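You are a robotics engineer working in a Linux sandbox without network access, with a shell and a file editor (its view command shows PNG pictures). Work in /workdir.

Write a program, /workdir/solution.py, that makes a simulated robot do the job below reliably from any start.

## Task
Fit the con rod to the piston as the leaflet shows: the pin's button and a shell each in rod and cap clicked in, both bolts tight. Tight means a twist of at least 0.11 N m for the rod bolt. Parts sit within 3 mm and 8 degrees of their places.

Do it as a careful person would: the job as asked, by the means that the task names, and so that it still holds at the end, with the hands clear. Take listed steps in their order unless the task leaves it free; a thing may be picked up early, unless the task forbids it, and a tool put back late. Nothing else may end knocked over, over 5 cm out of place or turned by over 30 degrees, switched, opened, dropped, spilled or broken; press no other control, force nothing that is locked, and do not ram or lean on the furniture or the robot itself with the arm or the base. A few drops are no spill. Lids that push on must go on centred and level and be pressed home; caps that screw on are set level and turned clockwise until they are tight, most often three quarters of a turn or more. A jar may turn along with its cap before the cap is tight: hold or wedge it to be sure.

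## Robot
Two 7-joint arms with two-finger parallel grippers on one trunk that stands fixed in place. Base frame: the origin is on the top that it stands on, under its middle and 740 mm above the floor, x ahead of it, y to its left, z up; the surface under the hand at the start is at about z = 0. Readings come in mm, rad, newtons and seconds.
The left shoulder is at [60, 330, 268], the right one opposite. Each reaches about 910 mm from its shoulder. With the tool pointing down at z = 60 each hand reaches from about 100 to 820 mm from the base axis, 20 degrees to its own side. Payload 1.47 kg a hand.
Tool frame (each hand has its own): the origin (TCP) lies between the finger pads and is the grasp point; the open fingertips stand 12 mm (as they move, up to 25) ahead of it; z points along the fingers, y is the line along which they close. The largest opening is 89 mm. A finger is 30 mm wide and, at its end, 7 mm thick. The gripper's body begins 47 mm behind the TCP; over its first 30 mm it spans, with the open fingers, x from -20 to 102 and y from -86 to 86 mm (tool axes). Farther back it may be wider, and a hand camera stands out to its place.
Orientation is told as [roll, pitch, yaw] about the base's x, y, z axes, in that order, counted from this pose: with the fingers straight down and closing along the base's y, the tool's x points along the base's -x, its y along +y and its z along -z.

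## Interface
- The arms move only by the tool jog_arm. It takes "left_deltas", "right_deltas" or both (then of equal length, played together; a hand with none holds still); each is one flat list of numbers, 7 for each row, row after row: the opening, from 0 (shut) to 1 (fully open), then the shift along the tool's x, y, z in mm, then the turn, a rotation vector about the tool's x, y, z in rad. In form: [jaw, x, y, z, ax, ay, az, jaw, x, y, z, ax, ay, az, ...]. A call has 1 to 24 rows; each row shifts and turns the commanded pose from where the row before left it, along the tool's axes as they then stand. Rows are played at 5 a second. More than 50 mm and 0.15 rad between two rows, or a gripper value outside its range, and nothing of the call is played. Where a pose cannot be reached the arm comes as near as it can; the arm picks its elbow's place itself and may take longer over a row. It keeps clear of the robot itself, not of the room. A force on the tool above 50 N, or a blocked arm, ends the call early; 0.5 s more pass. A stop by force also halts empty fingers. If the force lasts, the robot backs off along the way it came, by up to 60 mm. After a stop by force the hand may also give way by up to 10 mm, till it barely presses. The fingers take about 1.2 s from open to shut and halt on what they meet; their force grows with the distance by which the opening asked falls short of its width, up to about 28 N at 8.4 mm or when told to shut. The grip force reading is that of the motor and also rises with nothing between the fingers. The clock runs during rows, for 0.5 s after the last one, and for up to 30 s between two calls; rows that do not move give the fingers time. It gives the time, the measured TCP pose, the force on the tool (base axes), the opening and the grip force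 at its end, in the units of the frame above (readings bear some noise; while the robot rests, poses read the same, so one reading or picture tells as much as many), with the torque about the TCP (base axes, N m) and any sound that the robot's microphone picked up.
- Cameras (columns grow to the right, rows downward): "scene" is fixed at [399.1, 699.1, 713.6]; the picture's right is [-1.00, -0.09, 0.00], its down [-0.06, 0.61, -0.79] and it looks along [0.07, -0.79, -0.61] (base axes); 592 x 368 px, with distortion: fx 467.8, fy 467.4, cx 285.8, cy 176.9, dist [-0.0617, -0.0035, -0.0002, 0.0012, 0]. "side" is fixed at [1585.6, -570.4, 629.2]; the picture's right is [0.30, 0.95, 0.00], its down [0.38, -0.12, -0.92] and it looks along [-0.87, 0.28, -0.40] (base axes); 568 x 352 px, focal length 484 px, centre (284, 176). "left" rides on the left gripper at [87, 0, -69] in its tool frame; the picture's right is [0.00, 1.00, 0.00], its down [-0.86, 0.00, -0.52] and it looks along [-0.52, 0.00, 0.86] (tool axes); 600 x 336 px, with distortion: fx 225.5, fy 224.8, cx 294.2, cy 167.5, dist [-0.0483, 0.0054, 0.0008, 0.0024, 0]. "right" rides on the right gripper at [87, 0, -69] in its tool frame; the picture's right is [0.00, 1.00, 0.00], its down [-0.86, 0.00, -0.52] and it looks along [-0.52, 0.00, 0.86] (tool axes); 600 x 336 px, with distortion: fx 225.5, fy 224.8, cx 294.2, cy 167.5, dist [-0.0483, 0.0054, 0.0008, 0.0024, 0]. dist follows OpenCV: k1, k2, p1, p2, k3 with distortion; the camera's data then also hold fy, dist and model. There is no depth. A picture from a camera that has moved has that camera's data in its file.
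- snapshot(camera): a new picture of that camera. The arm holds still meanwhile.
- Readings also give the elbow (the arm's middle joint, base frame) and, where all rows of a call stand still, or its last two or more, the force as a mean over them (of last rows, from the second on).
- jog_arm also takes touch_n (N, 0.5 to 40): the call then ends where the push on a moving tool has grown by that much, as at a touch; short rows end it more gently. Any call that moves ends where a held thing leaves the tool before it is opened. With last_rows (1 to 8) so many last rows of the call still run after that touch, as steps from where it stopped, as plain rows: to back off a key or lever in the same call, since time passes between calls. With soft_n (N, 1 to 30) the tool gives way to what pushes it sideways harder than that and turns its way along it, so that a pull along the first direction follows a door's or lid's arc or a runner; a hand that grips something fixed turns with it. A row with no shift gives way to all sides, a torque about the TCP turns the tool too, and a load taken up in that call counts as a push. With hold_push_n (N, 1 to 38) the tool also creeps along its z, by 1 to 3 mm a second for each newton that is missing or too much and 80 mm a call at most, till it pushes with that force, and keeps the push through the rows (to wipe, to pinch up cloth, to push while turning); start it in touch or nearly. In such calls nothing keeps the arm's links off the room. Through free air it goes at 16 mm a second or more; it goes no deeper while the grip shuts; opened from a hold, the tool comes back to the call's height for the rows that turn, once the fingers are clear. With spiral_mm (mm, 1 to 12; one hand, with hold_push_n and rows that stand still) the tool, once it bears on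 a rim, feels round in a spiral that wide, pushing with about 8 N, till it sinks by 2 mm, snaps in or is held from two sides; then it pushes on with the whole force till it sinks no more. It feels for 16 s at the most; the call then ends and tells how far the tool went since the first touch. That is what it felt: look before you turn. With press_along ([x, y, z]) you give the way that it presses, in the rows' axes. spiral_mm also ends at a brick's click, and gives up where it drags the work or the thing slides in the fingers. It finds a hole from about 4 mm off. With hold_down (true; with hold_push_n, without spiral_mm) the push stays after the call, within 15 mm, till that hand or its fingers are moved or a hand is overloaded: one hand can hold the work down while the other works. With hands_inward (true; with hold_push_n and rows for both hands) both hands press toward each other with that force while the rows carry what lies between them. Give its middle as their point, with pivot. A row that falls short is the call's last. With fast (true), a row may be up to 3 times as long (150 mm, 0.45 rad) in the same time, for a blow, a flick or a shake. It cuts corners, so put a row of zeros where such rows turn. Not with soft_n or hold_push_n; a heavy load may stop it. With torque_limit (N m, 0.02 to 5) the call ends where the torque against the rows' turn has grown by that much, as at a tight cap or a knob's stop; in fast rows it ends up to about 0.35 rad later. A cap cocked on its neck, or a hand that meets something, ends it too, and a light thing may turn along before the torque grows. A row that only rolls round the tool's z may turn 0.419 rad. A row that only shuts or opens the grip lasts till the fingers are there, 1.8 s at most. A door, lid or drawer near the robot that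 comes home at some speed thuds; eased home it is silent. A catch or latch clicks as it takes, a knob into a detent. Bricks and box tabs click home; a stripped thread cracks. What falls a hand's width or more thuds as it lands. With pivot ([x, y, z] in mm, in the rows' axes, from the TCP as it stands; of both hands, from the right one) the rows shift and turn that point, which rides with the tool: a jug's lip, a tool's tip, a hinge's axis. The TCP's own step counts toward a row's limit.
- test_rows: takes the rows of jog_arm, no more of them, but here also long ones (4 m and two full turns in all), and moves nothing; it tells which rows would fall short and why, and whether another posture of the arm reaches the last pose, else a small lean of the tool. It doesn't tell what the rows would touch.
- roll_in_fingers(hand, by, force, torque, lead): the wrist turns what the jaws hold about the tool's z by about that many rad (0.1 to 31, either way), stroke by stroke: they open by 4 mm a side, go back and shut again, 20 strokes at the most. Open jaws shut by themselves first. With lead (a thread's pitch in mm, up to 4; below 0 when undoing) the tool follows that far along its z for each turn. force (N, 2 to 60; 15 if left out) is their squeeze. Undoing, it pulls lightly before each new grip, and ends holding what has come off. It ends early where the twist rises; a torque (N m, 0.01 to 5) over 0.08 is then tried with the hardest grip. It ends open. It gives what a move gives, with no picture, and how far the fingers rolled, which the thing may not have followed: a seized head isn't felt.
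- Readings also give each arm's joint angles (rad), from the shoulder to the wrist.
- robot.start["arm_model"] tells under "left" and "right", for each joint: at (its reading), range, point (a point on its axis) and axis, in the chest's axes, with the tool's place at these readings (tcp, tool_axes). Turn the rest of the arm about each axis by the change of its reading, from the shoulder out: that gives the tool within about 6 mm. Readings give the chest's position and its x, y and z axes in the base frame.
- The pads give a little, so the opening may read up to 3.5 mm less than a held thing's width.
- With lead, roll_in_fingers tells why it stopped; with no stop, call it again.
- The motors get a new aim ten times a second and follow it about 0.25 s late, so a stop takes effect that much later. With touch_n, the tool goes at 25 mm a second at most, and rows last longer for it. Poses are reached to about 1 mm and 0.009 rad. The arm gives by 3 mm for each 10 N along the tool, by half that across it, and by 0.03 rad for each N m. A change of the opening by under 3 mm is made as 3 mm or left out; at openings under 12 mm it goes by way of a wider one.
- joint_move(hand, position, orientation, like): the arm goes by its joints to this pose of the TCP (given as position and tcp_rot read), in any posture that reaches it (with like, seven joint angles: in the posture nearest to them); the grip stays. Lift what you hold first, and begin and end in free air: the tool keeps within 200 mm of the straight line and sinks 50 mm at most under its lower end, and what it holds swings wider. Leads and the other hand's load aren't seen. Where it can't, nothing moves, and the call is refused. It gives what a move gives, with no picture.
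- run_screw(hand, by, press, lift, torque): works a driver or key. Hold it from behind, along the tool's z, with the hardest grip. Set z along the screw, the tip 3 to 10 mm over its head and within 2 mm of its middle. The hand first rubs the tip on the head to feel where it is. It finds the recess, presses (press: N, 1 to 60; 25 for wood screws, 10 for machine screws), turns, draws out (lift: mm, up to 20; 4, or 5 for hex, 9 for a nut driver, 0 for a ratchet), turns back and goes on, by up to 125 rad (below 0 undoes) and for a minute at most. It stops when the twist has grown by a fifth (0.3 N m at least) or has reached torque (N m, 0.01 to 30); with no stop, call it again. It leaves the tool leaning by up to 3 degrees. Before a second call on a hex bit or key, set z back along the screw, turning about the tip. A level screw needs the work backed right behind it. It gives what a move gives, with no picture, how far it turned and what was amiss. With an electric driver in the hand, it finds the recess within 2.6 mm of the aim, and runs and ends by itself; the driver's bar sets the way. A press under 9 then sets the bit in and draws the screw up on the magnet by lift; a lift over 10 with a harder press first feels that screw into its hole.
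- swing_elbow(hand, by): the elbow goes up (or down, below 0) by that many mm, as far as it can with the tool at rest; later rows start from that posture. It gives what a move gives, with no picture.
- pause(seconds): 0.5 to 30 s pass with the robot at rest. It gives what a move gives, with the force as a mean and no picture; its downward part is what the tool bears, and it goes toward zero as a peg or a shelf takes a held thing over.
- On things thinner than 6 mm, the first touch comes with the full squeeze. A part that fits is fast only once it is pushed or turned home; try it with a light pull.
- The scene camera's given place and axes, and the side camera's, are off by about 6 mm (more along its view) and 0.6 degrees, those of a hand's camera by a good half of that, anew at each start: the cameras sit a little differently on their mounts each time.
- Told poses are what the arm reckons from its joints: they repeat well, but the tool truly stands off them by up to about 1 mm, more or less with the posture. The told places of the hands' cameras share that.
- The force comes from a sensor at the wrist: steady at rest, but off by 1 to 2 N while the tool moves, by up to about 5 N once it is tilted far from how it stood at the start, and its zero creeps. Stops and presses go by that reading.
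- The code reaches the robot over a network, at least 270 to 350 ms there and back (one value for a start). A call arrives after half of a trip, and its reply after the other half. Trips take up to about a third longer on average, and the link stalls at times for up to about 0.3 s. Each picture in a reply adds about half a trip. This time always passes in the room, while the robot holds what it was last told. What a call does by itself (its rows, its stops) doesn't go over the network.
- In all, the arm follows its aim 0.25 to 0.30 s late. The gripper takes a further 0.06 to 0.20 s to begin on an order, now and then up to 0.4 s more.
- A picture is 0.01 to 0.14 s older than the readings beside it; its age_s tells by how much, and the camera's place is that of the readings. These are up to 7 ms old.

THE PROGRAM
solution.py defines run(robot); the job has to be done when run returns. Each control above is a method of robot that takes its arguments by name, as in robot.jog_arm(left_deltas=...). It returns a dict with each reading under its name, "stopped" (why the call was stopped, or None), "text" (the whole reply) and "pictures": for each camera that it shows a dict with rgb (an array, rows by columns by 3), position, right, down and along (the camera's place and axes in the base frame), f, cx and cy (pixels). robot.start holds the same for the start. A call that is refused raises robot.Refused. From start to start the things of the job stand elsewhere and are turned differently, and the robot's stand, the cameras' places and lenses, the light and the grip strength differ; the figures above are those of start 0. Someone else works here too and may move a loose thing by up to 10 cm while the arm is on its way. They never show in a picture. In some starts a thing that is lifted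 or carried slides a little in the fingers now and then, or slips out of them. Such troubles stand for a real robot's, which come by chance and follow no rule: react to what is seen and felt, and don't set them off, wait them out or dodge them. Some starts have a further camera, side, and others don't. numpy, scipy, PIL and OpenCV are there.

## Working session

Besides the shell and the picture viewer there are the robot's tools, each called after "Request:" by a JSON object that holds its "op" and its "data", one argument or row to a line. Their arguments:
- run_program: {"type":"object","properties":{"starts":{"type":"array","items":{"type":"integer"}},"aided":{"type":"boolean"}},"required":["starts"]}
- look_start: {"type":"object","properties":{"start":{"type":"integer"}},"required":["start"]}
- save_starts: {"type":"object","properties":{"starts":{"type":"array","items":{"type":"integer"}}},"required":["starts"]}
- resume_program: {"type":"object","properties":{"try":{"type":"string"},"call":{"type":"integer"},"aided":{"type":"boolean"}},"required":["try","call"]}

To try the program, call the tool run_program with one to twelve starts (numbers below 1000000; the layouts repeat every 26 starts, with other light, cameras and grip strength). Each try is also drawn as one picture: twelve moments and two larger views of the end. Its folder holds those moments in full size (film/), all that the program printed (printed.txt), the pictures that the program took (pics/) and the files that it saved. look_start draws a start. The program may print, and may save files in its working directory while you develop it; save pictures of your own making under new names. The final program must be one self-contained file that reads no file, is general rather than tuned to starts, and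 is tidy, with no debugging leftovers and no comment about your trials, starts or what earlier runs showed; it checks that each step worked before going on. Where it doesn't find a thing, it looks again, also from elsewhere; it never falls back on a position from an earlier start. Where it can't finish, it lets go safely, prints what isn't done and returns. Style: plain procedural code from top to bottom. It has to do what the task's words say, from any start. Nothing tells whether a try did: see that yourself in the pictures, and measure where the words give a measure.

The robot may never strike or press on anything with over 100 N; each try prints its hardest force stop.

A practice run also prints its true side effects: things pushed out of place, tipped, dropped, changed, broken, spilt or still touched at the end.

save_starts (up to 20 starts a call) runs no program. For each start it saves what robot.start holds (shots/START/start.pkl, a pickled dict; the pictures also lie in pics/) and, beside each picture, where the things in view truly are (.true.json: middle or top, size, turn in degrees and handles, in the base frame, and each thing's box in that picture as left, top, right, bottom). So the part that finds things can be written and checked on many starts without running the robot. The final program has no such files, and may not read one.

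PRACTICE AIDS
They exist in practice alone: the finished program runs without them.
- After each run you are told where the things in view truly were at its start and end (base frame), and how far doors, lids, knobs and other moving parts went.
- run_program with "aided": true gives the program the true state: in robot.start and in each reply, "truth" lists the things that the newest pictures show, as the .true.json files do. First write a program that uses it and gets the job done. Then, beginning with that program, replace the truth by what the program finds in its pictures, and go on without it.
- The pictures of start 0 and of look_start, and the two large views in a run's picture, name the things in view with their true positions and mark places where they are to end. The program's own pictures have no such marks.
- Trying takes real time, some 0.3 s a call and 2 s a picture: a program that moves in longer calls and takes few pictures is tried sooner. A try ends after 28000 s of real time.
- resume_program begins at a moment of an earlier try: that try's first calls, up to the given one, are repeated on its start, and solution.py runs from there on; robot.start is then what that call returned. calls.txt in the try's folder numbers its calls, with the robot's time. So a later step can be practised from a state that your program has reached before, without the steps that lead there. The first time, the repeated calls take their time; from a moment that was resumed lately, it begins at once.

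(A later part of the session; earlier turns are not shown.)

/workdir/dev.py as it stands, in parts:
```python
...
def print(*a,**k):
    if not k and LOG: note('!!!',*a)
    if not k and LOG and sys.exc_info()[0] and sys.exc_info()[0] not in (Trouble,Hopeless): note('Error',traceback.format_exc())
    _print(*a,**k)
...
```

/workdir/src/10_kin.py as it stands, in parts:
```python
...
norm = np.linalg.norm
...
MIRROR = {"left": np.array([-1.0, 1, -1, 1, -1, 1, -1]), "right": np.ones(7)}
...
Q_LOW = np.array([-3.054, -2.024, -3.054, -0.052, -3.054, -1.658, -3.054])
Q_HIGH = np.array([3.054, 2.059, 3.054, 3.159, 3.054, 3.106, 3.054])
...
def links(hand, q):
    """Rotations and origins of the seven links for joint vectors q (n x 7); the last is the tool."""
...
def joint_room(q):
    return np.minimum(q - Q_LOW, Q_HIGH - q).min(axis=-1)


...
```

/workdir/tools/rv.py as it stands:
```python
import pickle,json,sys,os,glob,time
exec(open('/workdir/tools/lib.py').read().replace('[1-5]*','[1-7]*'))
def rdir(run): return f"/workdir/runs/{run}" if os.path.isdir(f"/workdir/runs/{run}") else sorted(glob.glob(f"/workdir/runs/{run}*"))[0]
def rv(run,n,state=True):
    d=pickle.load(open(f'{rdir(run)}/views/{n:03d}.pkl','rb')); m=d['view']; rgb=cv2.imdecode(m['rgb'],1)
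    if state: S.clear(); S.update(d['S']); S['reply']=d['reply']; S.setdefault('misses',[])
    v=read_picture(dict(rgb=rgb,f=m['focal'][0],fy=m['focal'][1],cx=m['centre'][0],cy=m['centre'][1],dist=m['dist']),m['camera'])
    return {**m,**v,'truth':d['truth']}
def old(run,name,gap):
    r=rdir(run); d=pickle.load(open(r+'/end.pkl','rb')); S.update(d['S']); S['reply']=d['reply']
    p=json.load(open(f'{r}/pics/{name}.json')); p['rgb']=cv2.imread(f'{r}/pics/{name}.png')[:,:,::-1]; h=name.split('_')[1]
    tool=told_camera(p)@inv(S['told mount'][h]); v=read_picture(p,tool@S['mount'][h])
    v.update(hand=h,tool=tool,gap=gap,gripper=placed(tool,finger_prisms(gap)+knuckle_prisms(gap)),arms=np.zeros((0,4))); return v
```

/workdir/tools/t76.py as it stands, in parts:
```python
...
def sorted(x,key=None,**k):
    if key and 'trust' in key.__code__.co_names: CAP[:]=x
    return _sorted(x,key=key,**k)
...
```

```bash
cd /workdir && cat > tools/t87.py <<'E'
exec(open('/workdir/tools/rv.py').read())
n=0
for f in sorted(glob.glob('runs/03[79]*/jm.txt')+glob.glob('runs/04*/jm.txt')+glob.glob('runs/05*/jm.txt')):
    prev={}
    for l in open(f):
        w=l.split(); h=w[1]; a=np.array(w[2:],float); like,got=a[:7]*MIRROR[h],a[7:14]*MIRROR[h]; n+=1
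        if np.abs(like-got).max()>float(sys.argv[1]):
            Rs,ps=links(h,like[None]); print(f[5:-7],w[0],h[0],'like',like.round(2),'got',got.round(2),'room',a[14:],'jr %.2f'%joint_room(like),'elb',ps[3][0].round(), 'tcp',ps[6][0].round())
print(n, Q_LOW,Q_HIGH)
E
python3 tools/t87.py 0.45 | sed -E 's/ +/ /g; s/\[ /[/g'
```

```text
037_start19 452 r like [0.02 -0.12 0.43 2.69 1.48 0.58 -0.99] got [0.05 -0.23 0.4 2.8 1.25 0.26 -1.55] room [74. 70.] jr 0.47 elb [71. -308. 565.] tcp [387. -103. 99.]
037_start21 258 r like [1.63 -1.11 0.35 1.85 -1.31 1.83 1.94] got [-0.81 0.87 -2.75 1.85 -1.81 2.41 1.94] room [51. 22.] jr 0.91 elb [57. -572. 442.] tcp [158. -307. 768.]
039_start122 12 l like [-0.3 -0.01 -0.51 1.64 -0.14 1.74 2.31] got [-0.82 -0.01 0.02 1.65 -0.14 1.74 2.31] room [67. 67.] jr 0.75 elb [94. 293. 561.] tcp [321. 6. 362.]
039_start126 150 l like [-1.33 -0.93 -0.96 1.4 1.54 -0.24 -1.14] got [-1.82 -0.36 -1.25 1.5 1.93 0.36 -0.8 ] room [69. 82.] jr 1.09 elb [-34. 531. 466.] tcp [-544. 426. 732.]
039_start128 442 r like [1.88 -1.13 -0.1 2.01 0.47 2.17 2.13] got [0.84 -1.04 -0.03 1.89 0.55 2.63 1.27] room [51. -33.] jr 0.89 elb [139. -560. 440.] tcp [-40. -303. 511.]
040_start0 283 l like [-0.68 -0.46 0.47 2.77 -1.24 2.6 0.3 ] got [-0.13 -0.4 -0.03 2.74 -1.22 2.8 0.43] room [32. 7.] jr 0.39 elb [6. 404. 551.] tcp [84. 177. 481.]
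040_start0 700 r like [2.37 -1.2 -0.74 2.85 -0.67 -0.36 0.92] got [2.1 -0.93 -0.71 2.73 -1.18 -0.63 1.52] room [15. 41.] jr 0.31 elb [271. -485. 410.] tcp [-11. 16. 545.]
040_start0 708 r like [-0.86 -1.03 0.16 1.92 0.02 -1.19 0.12] got [-0.35 -0.95 0.26 1.93 -0.05 -1.18 -0.44] room [31. -1.] jr 0.47 elb [-80. -153. 462.] tcp [15. -160. 947.]
040_start10 231 r like [-0.89 -0.34 0.17 2.23 0.16 -0.17 -0.78] got [-0.9 -0.32 0.27 2.18 0.69 -0.16 -1.25] room [71. 71.] jr 0.93 elb [37. -288. 562.] tcp [475. -704. 559.]
040_start10 232 r like [-0.7 -0.19 0.07 2.32 0.1 -0.85 -1.92] got [0.08 -0.51 -0.61 2.12 -2.83 0.48 0.68] room [46. -32.] jr 0.81 elb [60. -325. 566.] tcp [486. -667. 591.]
040_start10 375 l like [-0.36 -0.68 0.33 1.66 -1.8 2.34 2.42] got [-2.23 -0.4 0.75 0.59 2.32 -1.67 -1.19] room [44. -3.] jr 0.64 elb [-71. 398. 527.] tcp [31. 213. 799.]
040_start4 108 r like [1.05 0.39 0.36 1.14 0.33 1.8 0.46] got [0.58 0.71 0.02 1.27 -0.16 1.96 -0.18] room [65. 59.] jr 1.19 elb [122. -185. 521.] tcp [91. 198. 392.]
040_start6 75 r like [1.48 1.02 -2.29 2.9 1.46 1.74 -2.34] got [1.5 0.95 -1.84 2.89 2.01 1.85 -2.26] room [43. 50.] jr 0.26 elb [119. -104. 452.] tcp [369. -373. 181.]
041_start17 463 r like [0.88 0.01 -0.61 2.27 -0.48 1.98 2.61] got [0.4 0. -0.14 2.27 -0.48 1.98 2.61] room [59. 59.] jr 0.45 elb [112. -314. 561.] tcp [281. -393. 243.]
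041_start3 801 r like [1.44 0.03 -0.35 2.29 0.02 0.82 1.56] got [0.97 0.03 0.12 2.29 -0.01 0.82 1.59] room [84. 84.] jr 0.87 elb [86. -274. 559.] tcp [264. 62. 137.]
043_start21 318 l like [-0.24 -0.87 0.78 0.58 -1.2 2.13 -0.45] got [-0.86 -0.95 -0.52 0.66 0.32 1.9 -0.87] room [52. 61.] jr 0.63 elb [-126. 413. 485.] tcp [-131. 362. 841.]
043_start24 298 r like [0.22 -0.05 0.01 0.81 0.73 1.26 -0.03] got [-0.24 -0.05 0.43 0.8 0.78 1.28 -0.05] room [79. 78.] jr 0.86 elb [98. -321. 563.] tcp [451. -89. 859.]
043_start5 343 r like [2.07 -0.92 -0.34 1.48 0.57 1.76 2.62] got [1.38 -0.7 -0.41 1.42 1.07 2.13 2.33] room [58. 8.] jr 0.43 elb [173. -499. 486.] tcp [12. -209. 743.]
045_start18 37 l like [-0.66 0.05 -2.17 0.32 -1.22 -0.28 0.25] got [-0.94 0.02 -1.71 0.29 -1.39 -0.25 0.24] room [67. 68.] jr 0.37 elb [21. 305. 562.] tcp [30. 145. 1127.]
046_start175 321 r like [1.69 -0.96 -0.23 2.13 0.34 0.8 0.33] got [2.68 -0.75 -0.41 1.44 2.54 -1.11 -2.13] room [84. 34.] jr 1.03 elb [96. -539. 477.] tcp [97. 1. 663.]
046_start175 323 r like [2.12 -0.61 -0.57 1.86 1.19 0.05 -0.2 ] got [2.8 -0.83 -0.69 1.5 1.96 -0.48 -1.41] room [76. 61.] jr 0.93 elb [153. -427. 534.] tcp [247. 132. 745.]
046_start175 580 r like [1.98 -0.74 1.24 2.72 -1.09 2.08 1.3 ] got [2.71 -0.24 0.59 2.66 -1.15 2.57 1.56] room [34. 33.] jr 0.44 elb [88. -520. 495.] tcp [-63. -188. 451.]
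046_start178 163 l like [-1.6 -0.94 0.24 2.01 -2.8 1.43 1.95] got [-1.7 -0.44 0.4 1.57 0.27 -1.52 -1.27] room [75. 11.] jr 0.25 elb [78. 536. 482.] tcp [123. 282. 964.]
046_start181 366 r like [-0.57 -0.82 0.99 2.04 -0.52 0.1 2.38] got [-0.35 -0.6 0.92 1.96 -1.13 0.29 2.8 ] room [61. 81.] jr 0.67 elb [-80. -187. 488.] tcp [463. 63. 600.]
048_start185 85 r like [-0.72 -0.91 0.06 2.27 0.48 0.93 -1.43] got [-1.65 -0.54 0.39 1.75 -2.15 -1.33 1.28] room [52. 24.] jr 0.88 elb [-88. -197. 489.] tcp [386. -487. 543.]
048_start193 427 l like [0.45 0.94 -0.65 2.55 1.35 -1.09 0.8 ] got [1.22 1.75 -1.39 2.8 -0.53 -0.17 2.83] room [35. 15.] jr 0.57 elb [310. 415. 406.] tcp [360. 0. 170.]
16933 [-3.05 -2.02 -3.05 -0.05 -3.05 -1.66 -3.05] [3.05 2.06 3.05 3.16 3.05 3.11 3.05]
```

```bash
cd /workdir && sed -n 60,64p runs/046_start175/calls.txt | cut -c1-200; cat > tools/t88.py <<'E'
exec(open('/workdir/tools/rv.py').read())
rows=[]; carries=[]
for d in sorted(glob.glob('runs/03[1379]*')+glob.glob('runs/04[68]*')+glob.glob('runs/05*')):
    if not os.path.exists(d+'/log.txt'): continue
    L=open(d+'/log.txt').read().split('\n')
    if 'TEST DROP' in '\n'.join(L): continue
    clock={}
    for l in open(d+'/calls.txt'):
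        m=re.match(r'\s*(\d+)\D+?([\d.]+) ?s',l)
        if m: clock[int(m[1])]=float(m[2])
    start=None; path=0; last=None
    for i,l in enumerate(L):
        m=re.match(r'(\d+) (jog_a|joint) (\w) .*?\[([-0-9. ]+)\] f .* g ([\d.]+)',l)
        if not m: continue
        n,p,g=int(m[1]),np.array(m[4].split(),float),float(m[5])
        if 'r: 2 ' in l or 'l: 2 ' in l:
            if i>0 and 'touc: 5' in L[i-1] and any('# identify' in x for x in L[i-6:i]): start,path,last,h=n,0,p,m[3]; continue
        if start and m[3]==h:
            path+=norm(p-last); last=p
            if any('has left the fingers' in x for x in L[i+2:i+3]): rows.append((round(clock[n]-clock[start]),round(path),d[5:],re.search(r'the ([a-z ]+) has left',L[i+2])[1].split()[-1])); start=None
print(sorted(r[0] for r in rows)); print(sorted((r[1],r[3]) for r in rows))
E
python3 tools/t88.py
```

```text
60 123.0 s jog_arm
61 124.7 s jog_arm
62 126.9 s jog_arm
63 127.2 s snapshot
64 129.5 s joint_move
[2, 2, 2, 2, 2, 2, 2, 2, 2, 2, 2, 2, 4, 5, 5, 5, 5, 5, 5, 5, 5, 5, 5, 5, 6, 6, 6, 7, 7, 8, 8, 8, 9, 20, 21, 39]
[(38, 'dowel'), (39, 'shell'), (47, 'cap'), (48, 'bolt'), (49, 'bolt'), (50, 'bolt'), (54, 'rod'), (55, 'rod'), (58, 'bolt'), (62, 'cap'), (68, 'bolt'), (69, 'bolt'), (69, 'shell'), (98, 'cap'), (101, 'cap'), (123, 'bolt'), (134, 'pin'), (140, 'rod'), (146, 'bolt'), (160, 'bolt'), (168, 'pin'), (171, 'button'), (182, 'dowel'), (183, 'dowel'), (187, 'shell'), (190, 'bolt'), (192, 'rod'), (232, 'shell'), (241, 'pin'), (268, 'bolt'), (355, 'rod'), (371, 'shell'), (442, 'pin'), (459, 'dowel'), (579, 'dowel'), (839, 'rod')]
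```

```bash
cd /workdir && cat src/40_fit.py | sed -n 95,260p; cat tools/t74.py; grep -E "snapshot|#|!!!" runs/046_start175/log.txt | sed -n '/has left/,$p' | head -30 | cut -c1-150
```

```text
        own = np.array(own) @ p["T"][:3, :3].T
        own[:, 0] += p["T"][:3, 3]
        rows.append(own)
    rows = np.concatenate(rows)
    rows = rows[np.random.default_rng(0).permutation(len(rows))]
    sharp = np.sum(rows[:, 2] * rows[:, 3], axis=1) < 0.75
    aside = 0.2 * (rows[:, 2] - rows[:, 3])
    seam = sharp & (buried(prisms, rows[:, 0] + aside) | buried(prisms, rows[:, 0] - aside))
    return {"prisms": prisms, "edges": rows[~seam], "sharp": sharp[~seam]}


def read_picture(picture, camera):
    """A picture with its camera's pose and lens, ready for fitting."""
    rgb = picture["rgb"].astype(np.float32)
    soft = cv2.GaussianBlur(rgb, (0, 0), 1.0)
    gx, gy = cv2.Sobel(soft, -1, 1, 0, scale=1 / 8), cv2.Sobel(soft, -1, 0, 1, scale=1 / 8)
    xx, xy, yy = (gx * gx).sum(axis=2), (gx * gy).sum(axis=2), (gy * gy).sum(axis=2)
    return {"rgb": rgb, "light": (rgb / 255) ** 2.2, "camera": camera, "slants": np.dstack([xx, xy, yy]) / (xx + yy + 40)[..., None],
            "focal": np.array([picture["f"], picture.get("fy", picture["f"])]), "centre": np.array([picture["cx"], picture["cy"]]),
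            "dist": np.array(picture.get("dist", np.zeros(5)))}


def distort(view, xy):
    k1, k2, p1, p2, k3 = view["dist"]
    x, y = xy[..., 0], xy[..., 1]
    r = np.minimum(x * x + y * y, 3.5)
    gain = 1 + r * (k1 + r * (k2 + r * k3))
    return np.stack([x * gain + 2 * p1 * x * y + p2 * (r + 2 * x * x), y * gain + p1 * (r + 2 * y * y) + 2 * p2 * x * y], axis=-1)


def project(view, points):
    """Pixels of points; those behind the camera fall far outside the picture."""
    local = apply(inv(view["camera"]), points)
    xy = np.clip(local[..., :2] / np.maximum(local[..., 2:], 1e-3), -8, 8)
    return distort(view, xy) * view["focal"] + view["centre"]


def sight(view, pixels, height):
    """Where the rays through pixels meet the level plane at this height."""
    xy = wanted = (np.asarray(pixels, float) - view["centre"]) / view["focal"]
    for _ in range(6):
        xy = xy + wanted - distort(view, xy)
    rays = np.concatenate([xy, np.ones(xy.shape[:-1] + (1,))], axis=-1) @ view["camera"][:3, :3].T
    eye = view["camera"][:3, 3]
    return eye + rays * (height - eye[2]) / np.minimum(rays[..., 2:], -1e-3)


def framed(view, pixels, margin=2):
    return np.all((pixels > margin) & (pixels < np.array(view["rgb"].shape[1::-1]) - 1 - margin), axis=-1)


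def sample(image, pixels):
    """Image values at pixels (n x m x 2); zero outside the image."""
    pixels = pixels.astype(np.float32)
    return cv2.remap(image, pixels[..., 0], pixels[..., 1], cv2.INTER_LINEAR)


def silhouette(view, prisms):
    """The pixels that the prisms cover."""
    mask = np.zeros(view["rgb"].shape[:2], np.uint8)
    for p in prisms:
        ends = [np.c_[xy, np.full(len(xy), z)] for xy, z in ((p["a"], p["low"]), (p["b"], p["low"]), (p["b"], p["high"]), (p["a"], p["high"]))]
        points = apply(p["T"], np.stack(ends, axis=1))
        ahead = apply(inv(view["camera"]), points)[..., 2] > 5
        walls = np.round(project(view, points) * 16).astype(np.int32)
        for wall in walls[ahead.all(axis=1)]:
            cv2.fillConvexPoly(mask, wall, 1, shift=4)
        for end in (0, 3):
            if ahead[:, end].all():
                cv2.fillPoly(mask, np.split(walls[:, end].copy(), np.cumsum([len(loop) for loop in p["loops"]])[:-1]), 1, shift=4)
    return mask


def seen_edges(view, model, T, cover=()):
    """The points on the shape's edges that the view shows, about one in 2 x 2 pixels: places, pixels and normals."""
    eye = apply(inv(T), view["camera"][:3, 3])
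    edges = model["edges"]
    facing = np.sum((eye - edges[:, :1]) * edges[:, 2:], axis=2) > 0
    edges = edges[np.where(model["sharp"], facing.any(axis=1), facing[:, 0] != facing[:, 1])]
    pixels = project(view, apply(T, edges[:, 0]))
    inside = framed(view, pixels, 4)
    edges, pixels = edges[inside], pixels[inside]
    lifted = edges[:, 0] + 0.15 * unit(edges[:, 2] + edges[:, 3])
    free = ~hidden(model["prisms"] + placed(inv(T), cover), lifted, eye)
    edges, pixels = edges[free], pixels[free]
    first = np.unique((pixels // 2) @ [1, 1000], return_index=True)[1]
    edges, pixels = edges[first], pixels[first]
    points = apply(T, edges[:, 0])
    way = unit(project(view, points + 0.1 * edges[:, 1] @ T[:3, :3].T) - pixels)
    return points, pixels, way[:, ::-1] * [1, -1]


def edge_offsets(view, pixels, normals, reach):
    """How far along each normal the picture's nearest edge lies, and how clear it is (0 to 1)."""
    steps = np.arange(-reach - 1.5, reach + 1.51, 0.5)
    line = pixels[:, None] + steps[:, None] * normals[:, None]
    aside = normals[:, None, ::-1] * [1, -1]
    profile = sum(sample(view["light"], line + s * aside) for s in (-1, 0, 1)) / 3
    profile = profile * 116 / (profile.mean(axis=(1, 2), keepdims=True) + 0.004) ** 0.545
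    slope = norm(profile[:, 4:] + profile[:, 3:-1] - profile[:, 1:-3] - profile[:, :-4], axis=2) / 3
    before, middle, after, steps = slope[:, :-2], slope[:, 1:-1], slope[:, 2:], steps[3:-3]
    clear = np.where((middle >= before) & (middle > after), middle ** 2 / (middle ** 2 + 100), 0)
    best = np.arange(len(pixels)), np.argmax(np.sqrt(middle) * clear * np.exp(-(steps / reach) ** 2), axis=1)
    fine = 0.25 * (before[best] - after[best]) / np.minimum(before[best] - 2 * middle[best] + after[best], -1e-6)
    return steps[best[1]] + fine.clip(-0.3, 0.3), clear[best]


def freedoms(pivot, R, shifts, turns):
    """The ways that a pose may be off: along the axes of R and about them through a pivot, by about so many mm and degrees.

    Each is a row with the shift at the base's origin and the turn."""
    ways = np.zeros((6, 6))
    ways[:3, :3], ways[3:, 3:] = R.T * np.array(shifts)[:, None], R.T * rad(turns)[:, None]
    ways[3:, :3] = np.cross(pivot, ways[3:, 3:])
    return ways[np.r_[shifts, turns] > 0]


def displaced(T, move):
    pivot = T[:3, 3]
    half = rot(move[3:] / 2)
    return frame(pivot + half @ (move[:3] + np.cross(move[3:], pivot)), half @ half @ T[:3, :3])


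def align(sights, search):
    """Finds by how much of each way the shapes have to move to lie on the pictures' edges.

    A sight is a view, a shape, its pose, its ways, and prisms that stand in front of it.
    Gives the amounts, and the share of the shapes' edges that were found."""
    count = len(sights[0][3])
    amount = np.zeros(count)
    for spread, reach in ([(1.0, 0), (0.3, 0)] if search else []) + [(0, 2.5), (0, 2.0), (0, 1.5), (0, None)]:
        seen = []
        for view, model, T, ways, cover in sights:
            points, pixels, normals = seen_edges(view, model, displaced(T, amount @ ways), cover)
            if len(points):
                speed = ways[:, :3] + np.cross(ways[:, 3:], points[:, None])
                seen.append((view, pixels, normals, (project(view, points[:, None] + 0.01 * speed) - pixels[:, None]) * 100))
        if sum(len(s[1]) for s in seen) < 8:
            return amount, 0.0
        if spread:
            tries = RANDOM.normal(size=(int(1500 * spread), count)) * spread
            tries[0] = 0
            worth = []
            for view, pixels, normals, motion in seen:
                some = slice(None, None, len(pixels) // 200 + 1)
                x, y = normals[some].T
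                slants = sample(view["slants"], pixels[some] + np.tensordot(tries, motion[some], (1, 1)))
                worth.append(np.sum(slants * np.c_[x * x - 0.4 * y * y, 2.8 * x * y, y * y - 0.4 * x * x].astype(np.float32), axis=2))
            amount = amount + tries[np.argmax(np.hstack(worth).mean(axis=1) - 0.006 * np.sum((amount + tries) ** 2, axis=1))]
            continue
        offset, clear = np.hstack([edge_offsets(view, pixels, normals, reach or 1.5) for view, pixels, normals, _ in seen])
        if reach is None:
            return amount, float(np.mean(clear * np.exp(-(offset / 0.9) ** 2)))
        J = np.concatenate([np.sum(motion * normals[:, None], axis=2) for _, _, normals, motion in seen])
        trust = clear * np.concatenate([np.full(len(s[1]), min(1.0, 150 / len(s[1]))) for s in seen])
        step = np.zeros(count)
        for _ in range(4):
            weight = trust / (1 + ((offset - J @ step) / (0.3 * reach)) ** 2)
            step = np.linalg.solve(J.T @ (J * weight[:, None]) + np.eye(count), J.T @ (weight * offset) - amount)
        amount = amount + step


def fit(views, model, T, ways, cover=(), search=True):
    """The pose near T at which a shape fits these hand views best, and how well it does."""
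    amount, quality = align([(view, model, T, ways, view["gripper"] + list(cover)) for view in views], search)
    return displaced(T, amount @ ways), quality
# t74.py RUN n ...: view, foreground, and judge of the true-placed known parts
exec(open('/workdir/tools/rv.py').read())
ims=[]
for a in sys.argv[1:]:
    run,n=a.split(':'); v=rv(run,int(n)); read_bench(v)
    for p in S['loose']:
        if framed(v,project(v,centre(p)),0):
            j=judge([v],p); print(a,p['kind'],np.round(looks([v],p),2),j and round(j['score'],2),j and round(likeness([v],j),2))
    im=(255*(v['rgb']/255.)**.7).astype(np.uint8)[:,:,::-1]; fg=np.dstack([v['foreign']*255,v['foreign']*255,(1-v['free'])*120+v['foreign']*255]).clip(0,255).astype(np.uint8)
    ims.append(np.hstack([im,fg]))
cv2.imwrite('/workdir/v/t.png',np.vstack(ims))
!!! the rod in the piston: the rod has left the fingers; trying again
81 snapshot right
  # review [cap0 41 pin0 43 bri0 43 but0 50 dow0 42 bol0 25 bol0 25 dow0 25 cop0 13] 8s
83 snapshot right
  # review [bri0 61 bol0 54 bol0 47 cap0 41 but0 57 dow0 56 pin1 30 dow0 25 cop0 13] 7s
88 snapshot left
  # review [bri0 55 cop0 51 cap0 25 pin1 25 bol0 25 bol0 25 but0 25 dow0 25 dow0 25] 
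90 snapshot left
  # review [bri0 65 cop0 48 cap0 38 pin0 30 bol0 25 bol0 25 dow0 25 dow0 25 but0 20] 5s
95 snapshot right
  # review [bol0 64 bol0 59 but0 57 cap0 38 pin0 43 bri0 25 cop0 25 dow0 32 dow0 24] 8s
100 snapshot left
  # review [bri0 64 cap0 43 bol0 47 but0 52 cop0 40 pin1 34 dow0 47 bol0 25 dow0 25] 5s
107 snapshot right
  # review [bol0 72 bol0 62 cap0 43 but0 61 dow0 37 bri0 25 cop0 25 dow0 25] 4s
114 snapshot left
  # review [cap0 51 bri0 56 but0 58 bol0 25 bol0 25 cop0 25 dow0 25 dow0 25] 
122 snapshot right
  # review [bol0 36 cop0 37 cap0 25 pin1 27 bol0 25 bri0 25 but0 25 dow0 25 dow0 16] 
128 snapshot right
  # review [cap0 25 bri0 28 pin1 25 bol0 25 bol0 25 but0 25 dow0 25 cop0 13 dow0 16] 
141 snapshot right
  # review [bol0 63 pin0 43 dow0 57 dow0 46 cap0 25 bol0 25 bri0 25 but0 25 cop0 13] 4s
148 snapshot left
  # review [bri0 65 cap0 44 but0 59 pin0 25 bol0 25 bol0 25 dow0 25 dow0 25 cop0 13] 6s
155 snapshot right
  # review [bol0 66 bol0 58 cap0 25 dow0 42 pin0 25 bri0 25 but0 25 dow0 25 cop0 13] 
169 snapshot left
  # review [bri0 61 cap0 45 but0 56 pin0 25 bol0 25 bol0 25 dow0 25 dow0 25 cop0 13] 
184 snapshot right
```

```bash
cd /workdir && ls && wc -l src/*.py && cat b.sh && ls runs | tail -20
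```

```text
b.sh
base.py
cal
dev.py
exp.py
exp_jm.py
exp_lib.py
pics
runs
shots
solution.py
src
src_bak_033
src_bak_036
src_bak_039
src_bak_041
src_bak_046
src_bak_feed
start0
tools
v
   168 src/10_kin.py
   157 src/20_world.py
   312 src/30_motion.py
   260 src/40_fit.py
    88 src/45_shapes.py
   151 src/55_look.py
   241 src/57_find.py
   198 src/58_grasp.py
   360 src/60_handle.py
   277 src/65_fit_in.py
   184 src/70_job.py
  2396 total
# sh b.sh [RUN_FOLDER FIRST_STEP LAST_STEP]: dev build, optionally resuming with the saved state of that step
cd /workdir; cat src/[1-7]*.py dev.py > solution.py
if [ -n "$1" ]; then python3 - "$@" <<'P'
import sys,pickle,re
d,i,j=sys.argv[1],int(sys.argv[2]),int(sys.argv[3])
st=pickle.dumps(pickle.load(open(f'runs/{d}/step{i}.pkl','rb'))['S']).hex()
open('solution.py','a').write(f"RESUME={(d,i,j)!r}\nSTATE={st!r}\n")
print([l for l in open(f'runs/{d}/log.txt') if l.startswith(f'===== {i} ')])
P
fi
python3 -m pyflakes solution.py 2>/dev/null | head
046_start174
046_start175
046_start177
046_start178
046_start179
046_start180
046_start181
047_start167
048_start182
048_start183
048_start184
048_start185
048_start186
048_start188
048_start189
048_start193
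048_start197
048_start201
048_start203
048_start205
```

```bash
cd /workdir && sh b.sh && wc -l solution.py && cat dev.py | head -120
```

```text
2492 solution.py

# ---------------- development helpers (not part of the final program)
import time,pickle,os,traceback,sys
np.set_printoptions(precision=2,suppress=True,linewidth=170)
def slim(v): return {**{k:x for k,x in v.items() if k not in ('light','slants','rgb','free','green','shade','foreign')},'rgb':v['rgb'].astype(np.uint8)}
def dump(tag,views=()):
    pickle.dump(dict(views=[slim(v) for v in views],S={k:x for k,x in S.items() if k not in ('robot','reply')},reply={k:x for k,x in S['reply'].items() if k!='pictures'}),open(tag+'.pkl','wb'))
def T2vec(T): return np.r_[T[:3,3],np.degrees(rotvec(T[:3,:3]))]
class Logged:
    def __init__(s,robot): s.r=robot; s.start=robot.start; s.Refused=robot.Refused; s.f=open('log.txt','w'); s.n=0; s.t=time.time()
    def __getattr__(s,name):
        def f(**k):
            short={a[:(1 if 'deltas' in a else 4)]:(len(b)//7 if 'deltas' in a else np.round(b,2).tolist() if isinstance(b,list) else b) for a,b in k.items() if a not in('position','orientation','like','hand')}
            h=k.get('hand') or k.get('camera') or ('left' if 'left_deltas' in k else 'right'); s.n+=1
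            due=LAST.get('left')==1 and LAST.get('drop') and h in S.get('held',{}) and len(S['held'])==1 and S['held'][h]['kind'] in KINDS and S['jaw'][h]==0
            if due and name=='jog_arm' and k.get('touch_n',8)==8 and len(k[h+'_deltas'])>28: k[h+'_deltas']=k[h+'_deltas'][:7*np.random.randint(2,len(k[h+'_deltas'])//7+1)]
            try: r=getattr(s.r,name)(**k)
            except s.Refused as e: s.n-=1; note('  ',name,short,'REFUSED',str(e)[:40],joints(h),np.array(k.get('like',0))*MIRROR[h],np.array(k.get('position',0)).round()); raise
            if not S.get('held'): LAST['left']=np.random.randint(1,SPAN) if np.random.uniform()<STRESS else 999
            elif name in('joint_move','jog_arm') and h in S['held']: LAST['left']=LAST.get('left',999)-1
            if LAST.get('left')==0 and name in('joint_move','jog_arm') and h in S.get('held',{}) and len(S['held'])==1 and LAST.get('drop') and not r['stopped'] and due and (name=='joint_move' or k.get('touch_n',8)==8):
                LAST['drop']-=1; s.r.jog_arm(**{h+'_deltas':[min(1,(S['held'][h]['width']+25)/89),0,0,0,0,0,0]*2}); r=s.r.jog_arm(**{h+'_deltas':[0.]*14}); s.n+=2; r['stopped']='TEST DROP'
            if name=='snapshot': note(s.n,name,h); LAST['truth']=r.get('truth'); return r
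            if 'like' in k: open('jm.txt','a').write(' '.join(map(str,[s.n,h,*np.round(k['like'],3),*r[h+'_joint angles'],*(arm_room(h,np.array([k['like'],r[h+'_joint angles']])*MIRROR[h]).round() if 'F' in S else (0,0))]))+'\n')
            extra=[l for l in r['text'].split('\n') if not l.startswith(('clock','left_','right_','chest','left joints','right joints','stopped','hardest press','stops so far'))]
            note(s.n,name[:5],h[0],short or '',r[h+'_position'],'f',r[h+'_contact_force'],'g',r[h+'_finger_gap'],(r['stopped'] or '').replace('the force on the tool changed by as much as was asked; the commanded pose now lies on the row','touch|').split('|')[0][:150],extra or '',('dq %.2f'%np.abs(np.array(r[h+'_joint angles'])-k['like']).max() if 'like' in k else ''))
            return r
        return f
import re
def note(*a): print(re.sub(r'np.float64|array|[\'(){},]','',' '.join(map(str,a))).replace('  ',' '),file=LOG[0].f,flush=True)
LOG=[]; LAST={}
def logged(robot): LOG.append(Logged(robot)); return LOG[0]
_align=align
def align(sights,search):
    amount,q=_align(sights,search); LAST['all']=LAST.get('all',[])+[([(v,m,displaced(T,amount@w),c) for v,m,T,w,c in sights],q)]; return amount,q
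def overlay(tag,sights):
    v=sights[-1][0]; px=[seen_edges(v,m,T,c)[1] for w,m,T,c in sights if w is v]
    a=np.concatenate(px) if len(sights)==1 or tag!='refresh' else px[-1]
    if not len(a): a=np.array([[200,100],[400,300]])
    lo,hi=np.maximum(a.min(0)-25,0).astype(int),(a.max(0)+25).astype(int); k=min(4,420/(hi-lo).max())
    im=cv2.resize((255*(v['rgb'][lo[1]:hi[1],lo[0]:hi[0],::-1]/255.)**.65).astype(np.uint8),None,fx=k,fy=k,interpolation=cv2.INTER_CUBIC)
    for i,p in enumerate(px):
        for x,y in (p-lo+.5)*k: cv2.circle(im,(int(x),int(y)),0,[(0,0,255),(0,255,255),(255,0,255),(255,255,0)][i%4],-1)
    os.makedirs('dbg',exist_ok=True); cv2.imwrite('dbg/%03d_%s.png'%(LOG[0].n,tag),im)
def watch(name,show):
    f=globals()[name]
    def g(*a,**k):
        LAST['all']=[]; t=time.time(); before=dict(S.get('held',{})); r=f(*a,**k); qs=LAST['all']
        txt=show(r,before,*a)
        if txt is not None:
            note('   #',name,txt,np.array([q for _,q in qs[-4:]]) if name in DRAW else '','%.0fs'%(time.time()-t) if time.time()-t>3 else '')
            if name in DRAW and qs: overlay(name,max(qs[-4:] if name=='refresh' else qs[-1:],key=lambda e:e[1])[0] if name not in('examine','identify') else [(a[0][-1],SHAPES[r['kind']],r['T'],a[0][-1]['gripper'])] if name=='identify' else [(r,SHAPES[S['held'][a[0]]['kind']],r['tool']@S['held'][a[0]]['part'],gripper_prisms(a[0]))])
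        return r
    globals()[name]=g
DRAW=('examine','refresh','insert_and_look','identify')
def _n(o): return o and (o['hand'],[i for k in HOLDS for i,h in enumerate(HOLDS[k]) if h is o['hold']][:1],round(o['cost'],1))
NAMES={'rod':'con rod','pin':'gudgeon pin','button':'pin button','dowel':'ring dowel','copper shell':'copper bearing shell','bright shell':'bright bearing shell','cap':'rod cap','lined cap':'rod cap','bolt':'rod bolt'}
def versus(kind,T,R):
    ts=[t for t in (LAST.get('truth') or []) if t['name']==NAMES[kind]]
    if not ts: return 'TRUE?'
    c=apply(T,MIDDLE[kind]); t=min(ts,key=lambda t:norm(t['centre']-c)); tilt=np.degrees(np.arccos(min(abs(T[2,2]),1)))
    return 'TRUE',((t['centre']-c)@R).round(1),'tilt %d/%.0f'%(t['tilt'],tilt)
watch('examine',lambda r,b,h:(S['held'][h]['kind'],(T2vec(S['held'][h]['part']@inv(b[h]['part'])@frame(b[h]['pad']))-np.r_[b[h]['pad'],0,0,0]).round(1),versus(S['held'][h]['kind'],LAST['tool']@S['held'][h]['part'],pose(h)[:3,:3])))
watch('refresh',lambda r,b,v:(apply(r,v['tool'][:3,3])-v['tool'][:3,3],{n[:3]:T2vec(inv(S['F'])@fitted(n)).round(1).tolist() for n in ('piston','rod','lined cap') if n in S['fitted']},[(t['yaw'],t['centre'][2]) for t in LAST.get('truth') or [] if t['name']=='slipper piston']))
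watch('identify',lambda r,b,vs,p:r and (r['kind'],r['rest'],round(r['score'],2),centre(r).round(),(centre(r)-centre(p)).round(1),versus(r['kind'],r['T'],np.eye(3))))
watch('review',lambda r,b,*a:[(p['kind'][:3]+str(p['rest']),int(100*p['score'])) for p in S['loose']])
watch('fetch',lambda r,b,*a:(r['hand'],round(r['cost'],1),r['poses'][1][:3,2]))
watch('take',lambda r,b,p,o:(p['kind'],_n(o)))
watch('press',lambda r,b,k,*a:(k,round(r,1)))
watch('insert',lambda r,b,n,k,s:(k,(inv(s())@fitted(n))[:3,3].round(1)))
watch('drag_clear',lambda r,b,p:(p['kind'],centre(p).round()));watch('turn_round',lambda r,b:'');watch('lay_aside',lambda r,b,p:p['kind']);watch('put_down',lambda r,b,*a:'');watch('hand_over',lambda r,b,*a:'')
VIEWS=[]
_look=look
def look(hand):
    v=_look(hand); LAST['tool']=v['tool']; LAST['tools']=LAST.get('tools',[])[-3:]+[v['tool']]; m=slim(v); m['rgb']=cv2.imencode('.png',m['rgb'])[1]
    os.makedirs('views',exist_ok=True); pickle.dump(dict(view=m,truth=LAST.get('truth'),S={k:x for k,x in S.items() if k not in ('robot','reply')},reply={k:x for k,x in S['reply'].items() if k!='pictures'}),open('views/%03d.pkl'%LOG[0].n,'wb')); return v
_do_step=do_step
def do_step(name,*a):
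    i=[s[0] for s in STEPS].index(name); LAST['drop']=DROPS; dump('step%d'%i)
    if i>=STOP: raise Hopeless('test ends')
    note('=====',i,name,'call',LOG[0].n,'%.0fs'%(time.time()-LOG[0].t)); _do_step(name,*a)
_print=print
def print(*a,**k):
    if not k and LOG: note('!!!',*a)
    if not k and LOG and sys.exc_info()[0] and sys.exc_info()[0] not in (Trouble,Hopeless): note('Error',traceback.format_exc())
    _print(*a,**k)
_run=run
def run(robot):
    robot=logged(robot)
    try: (resume(robot) if RESUME else _run(robot))
    except Exception: note(traceback.format_exc()); raise
    finally: note('===== end %.0fs'%(time.time()-LOG[0].t)); dump('end')
RESUME=None; STRESS=0; DROPS=1; STOP=99; SPAN=6; KINDS=list(HOLDS)
def resume(robot):
    d,i,j=RESUME; S.update(pickle.loads(bytes.fromhex(STATE))); S.update(robot=robot,reply=robot.start)
    for step in STEPS[i:j]: do_step(*step)
```

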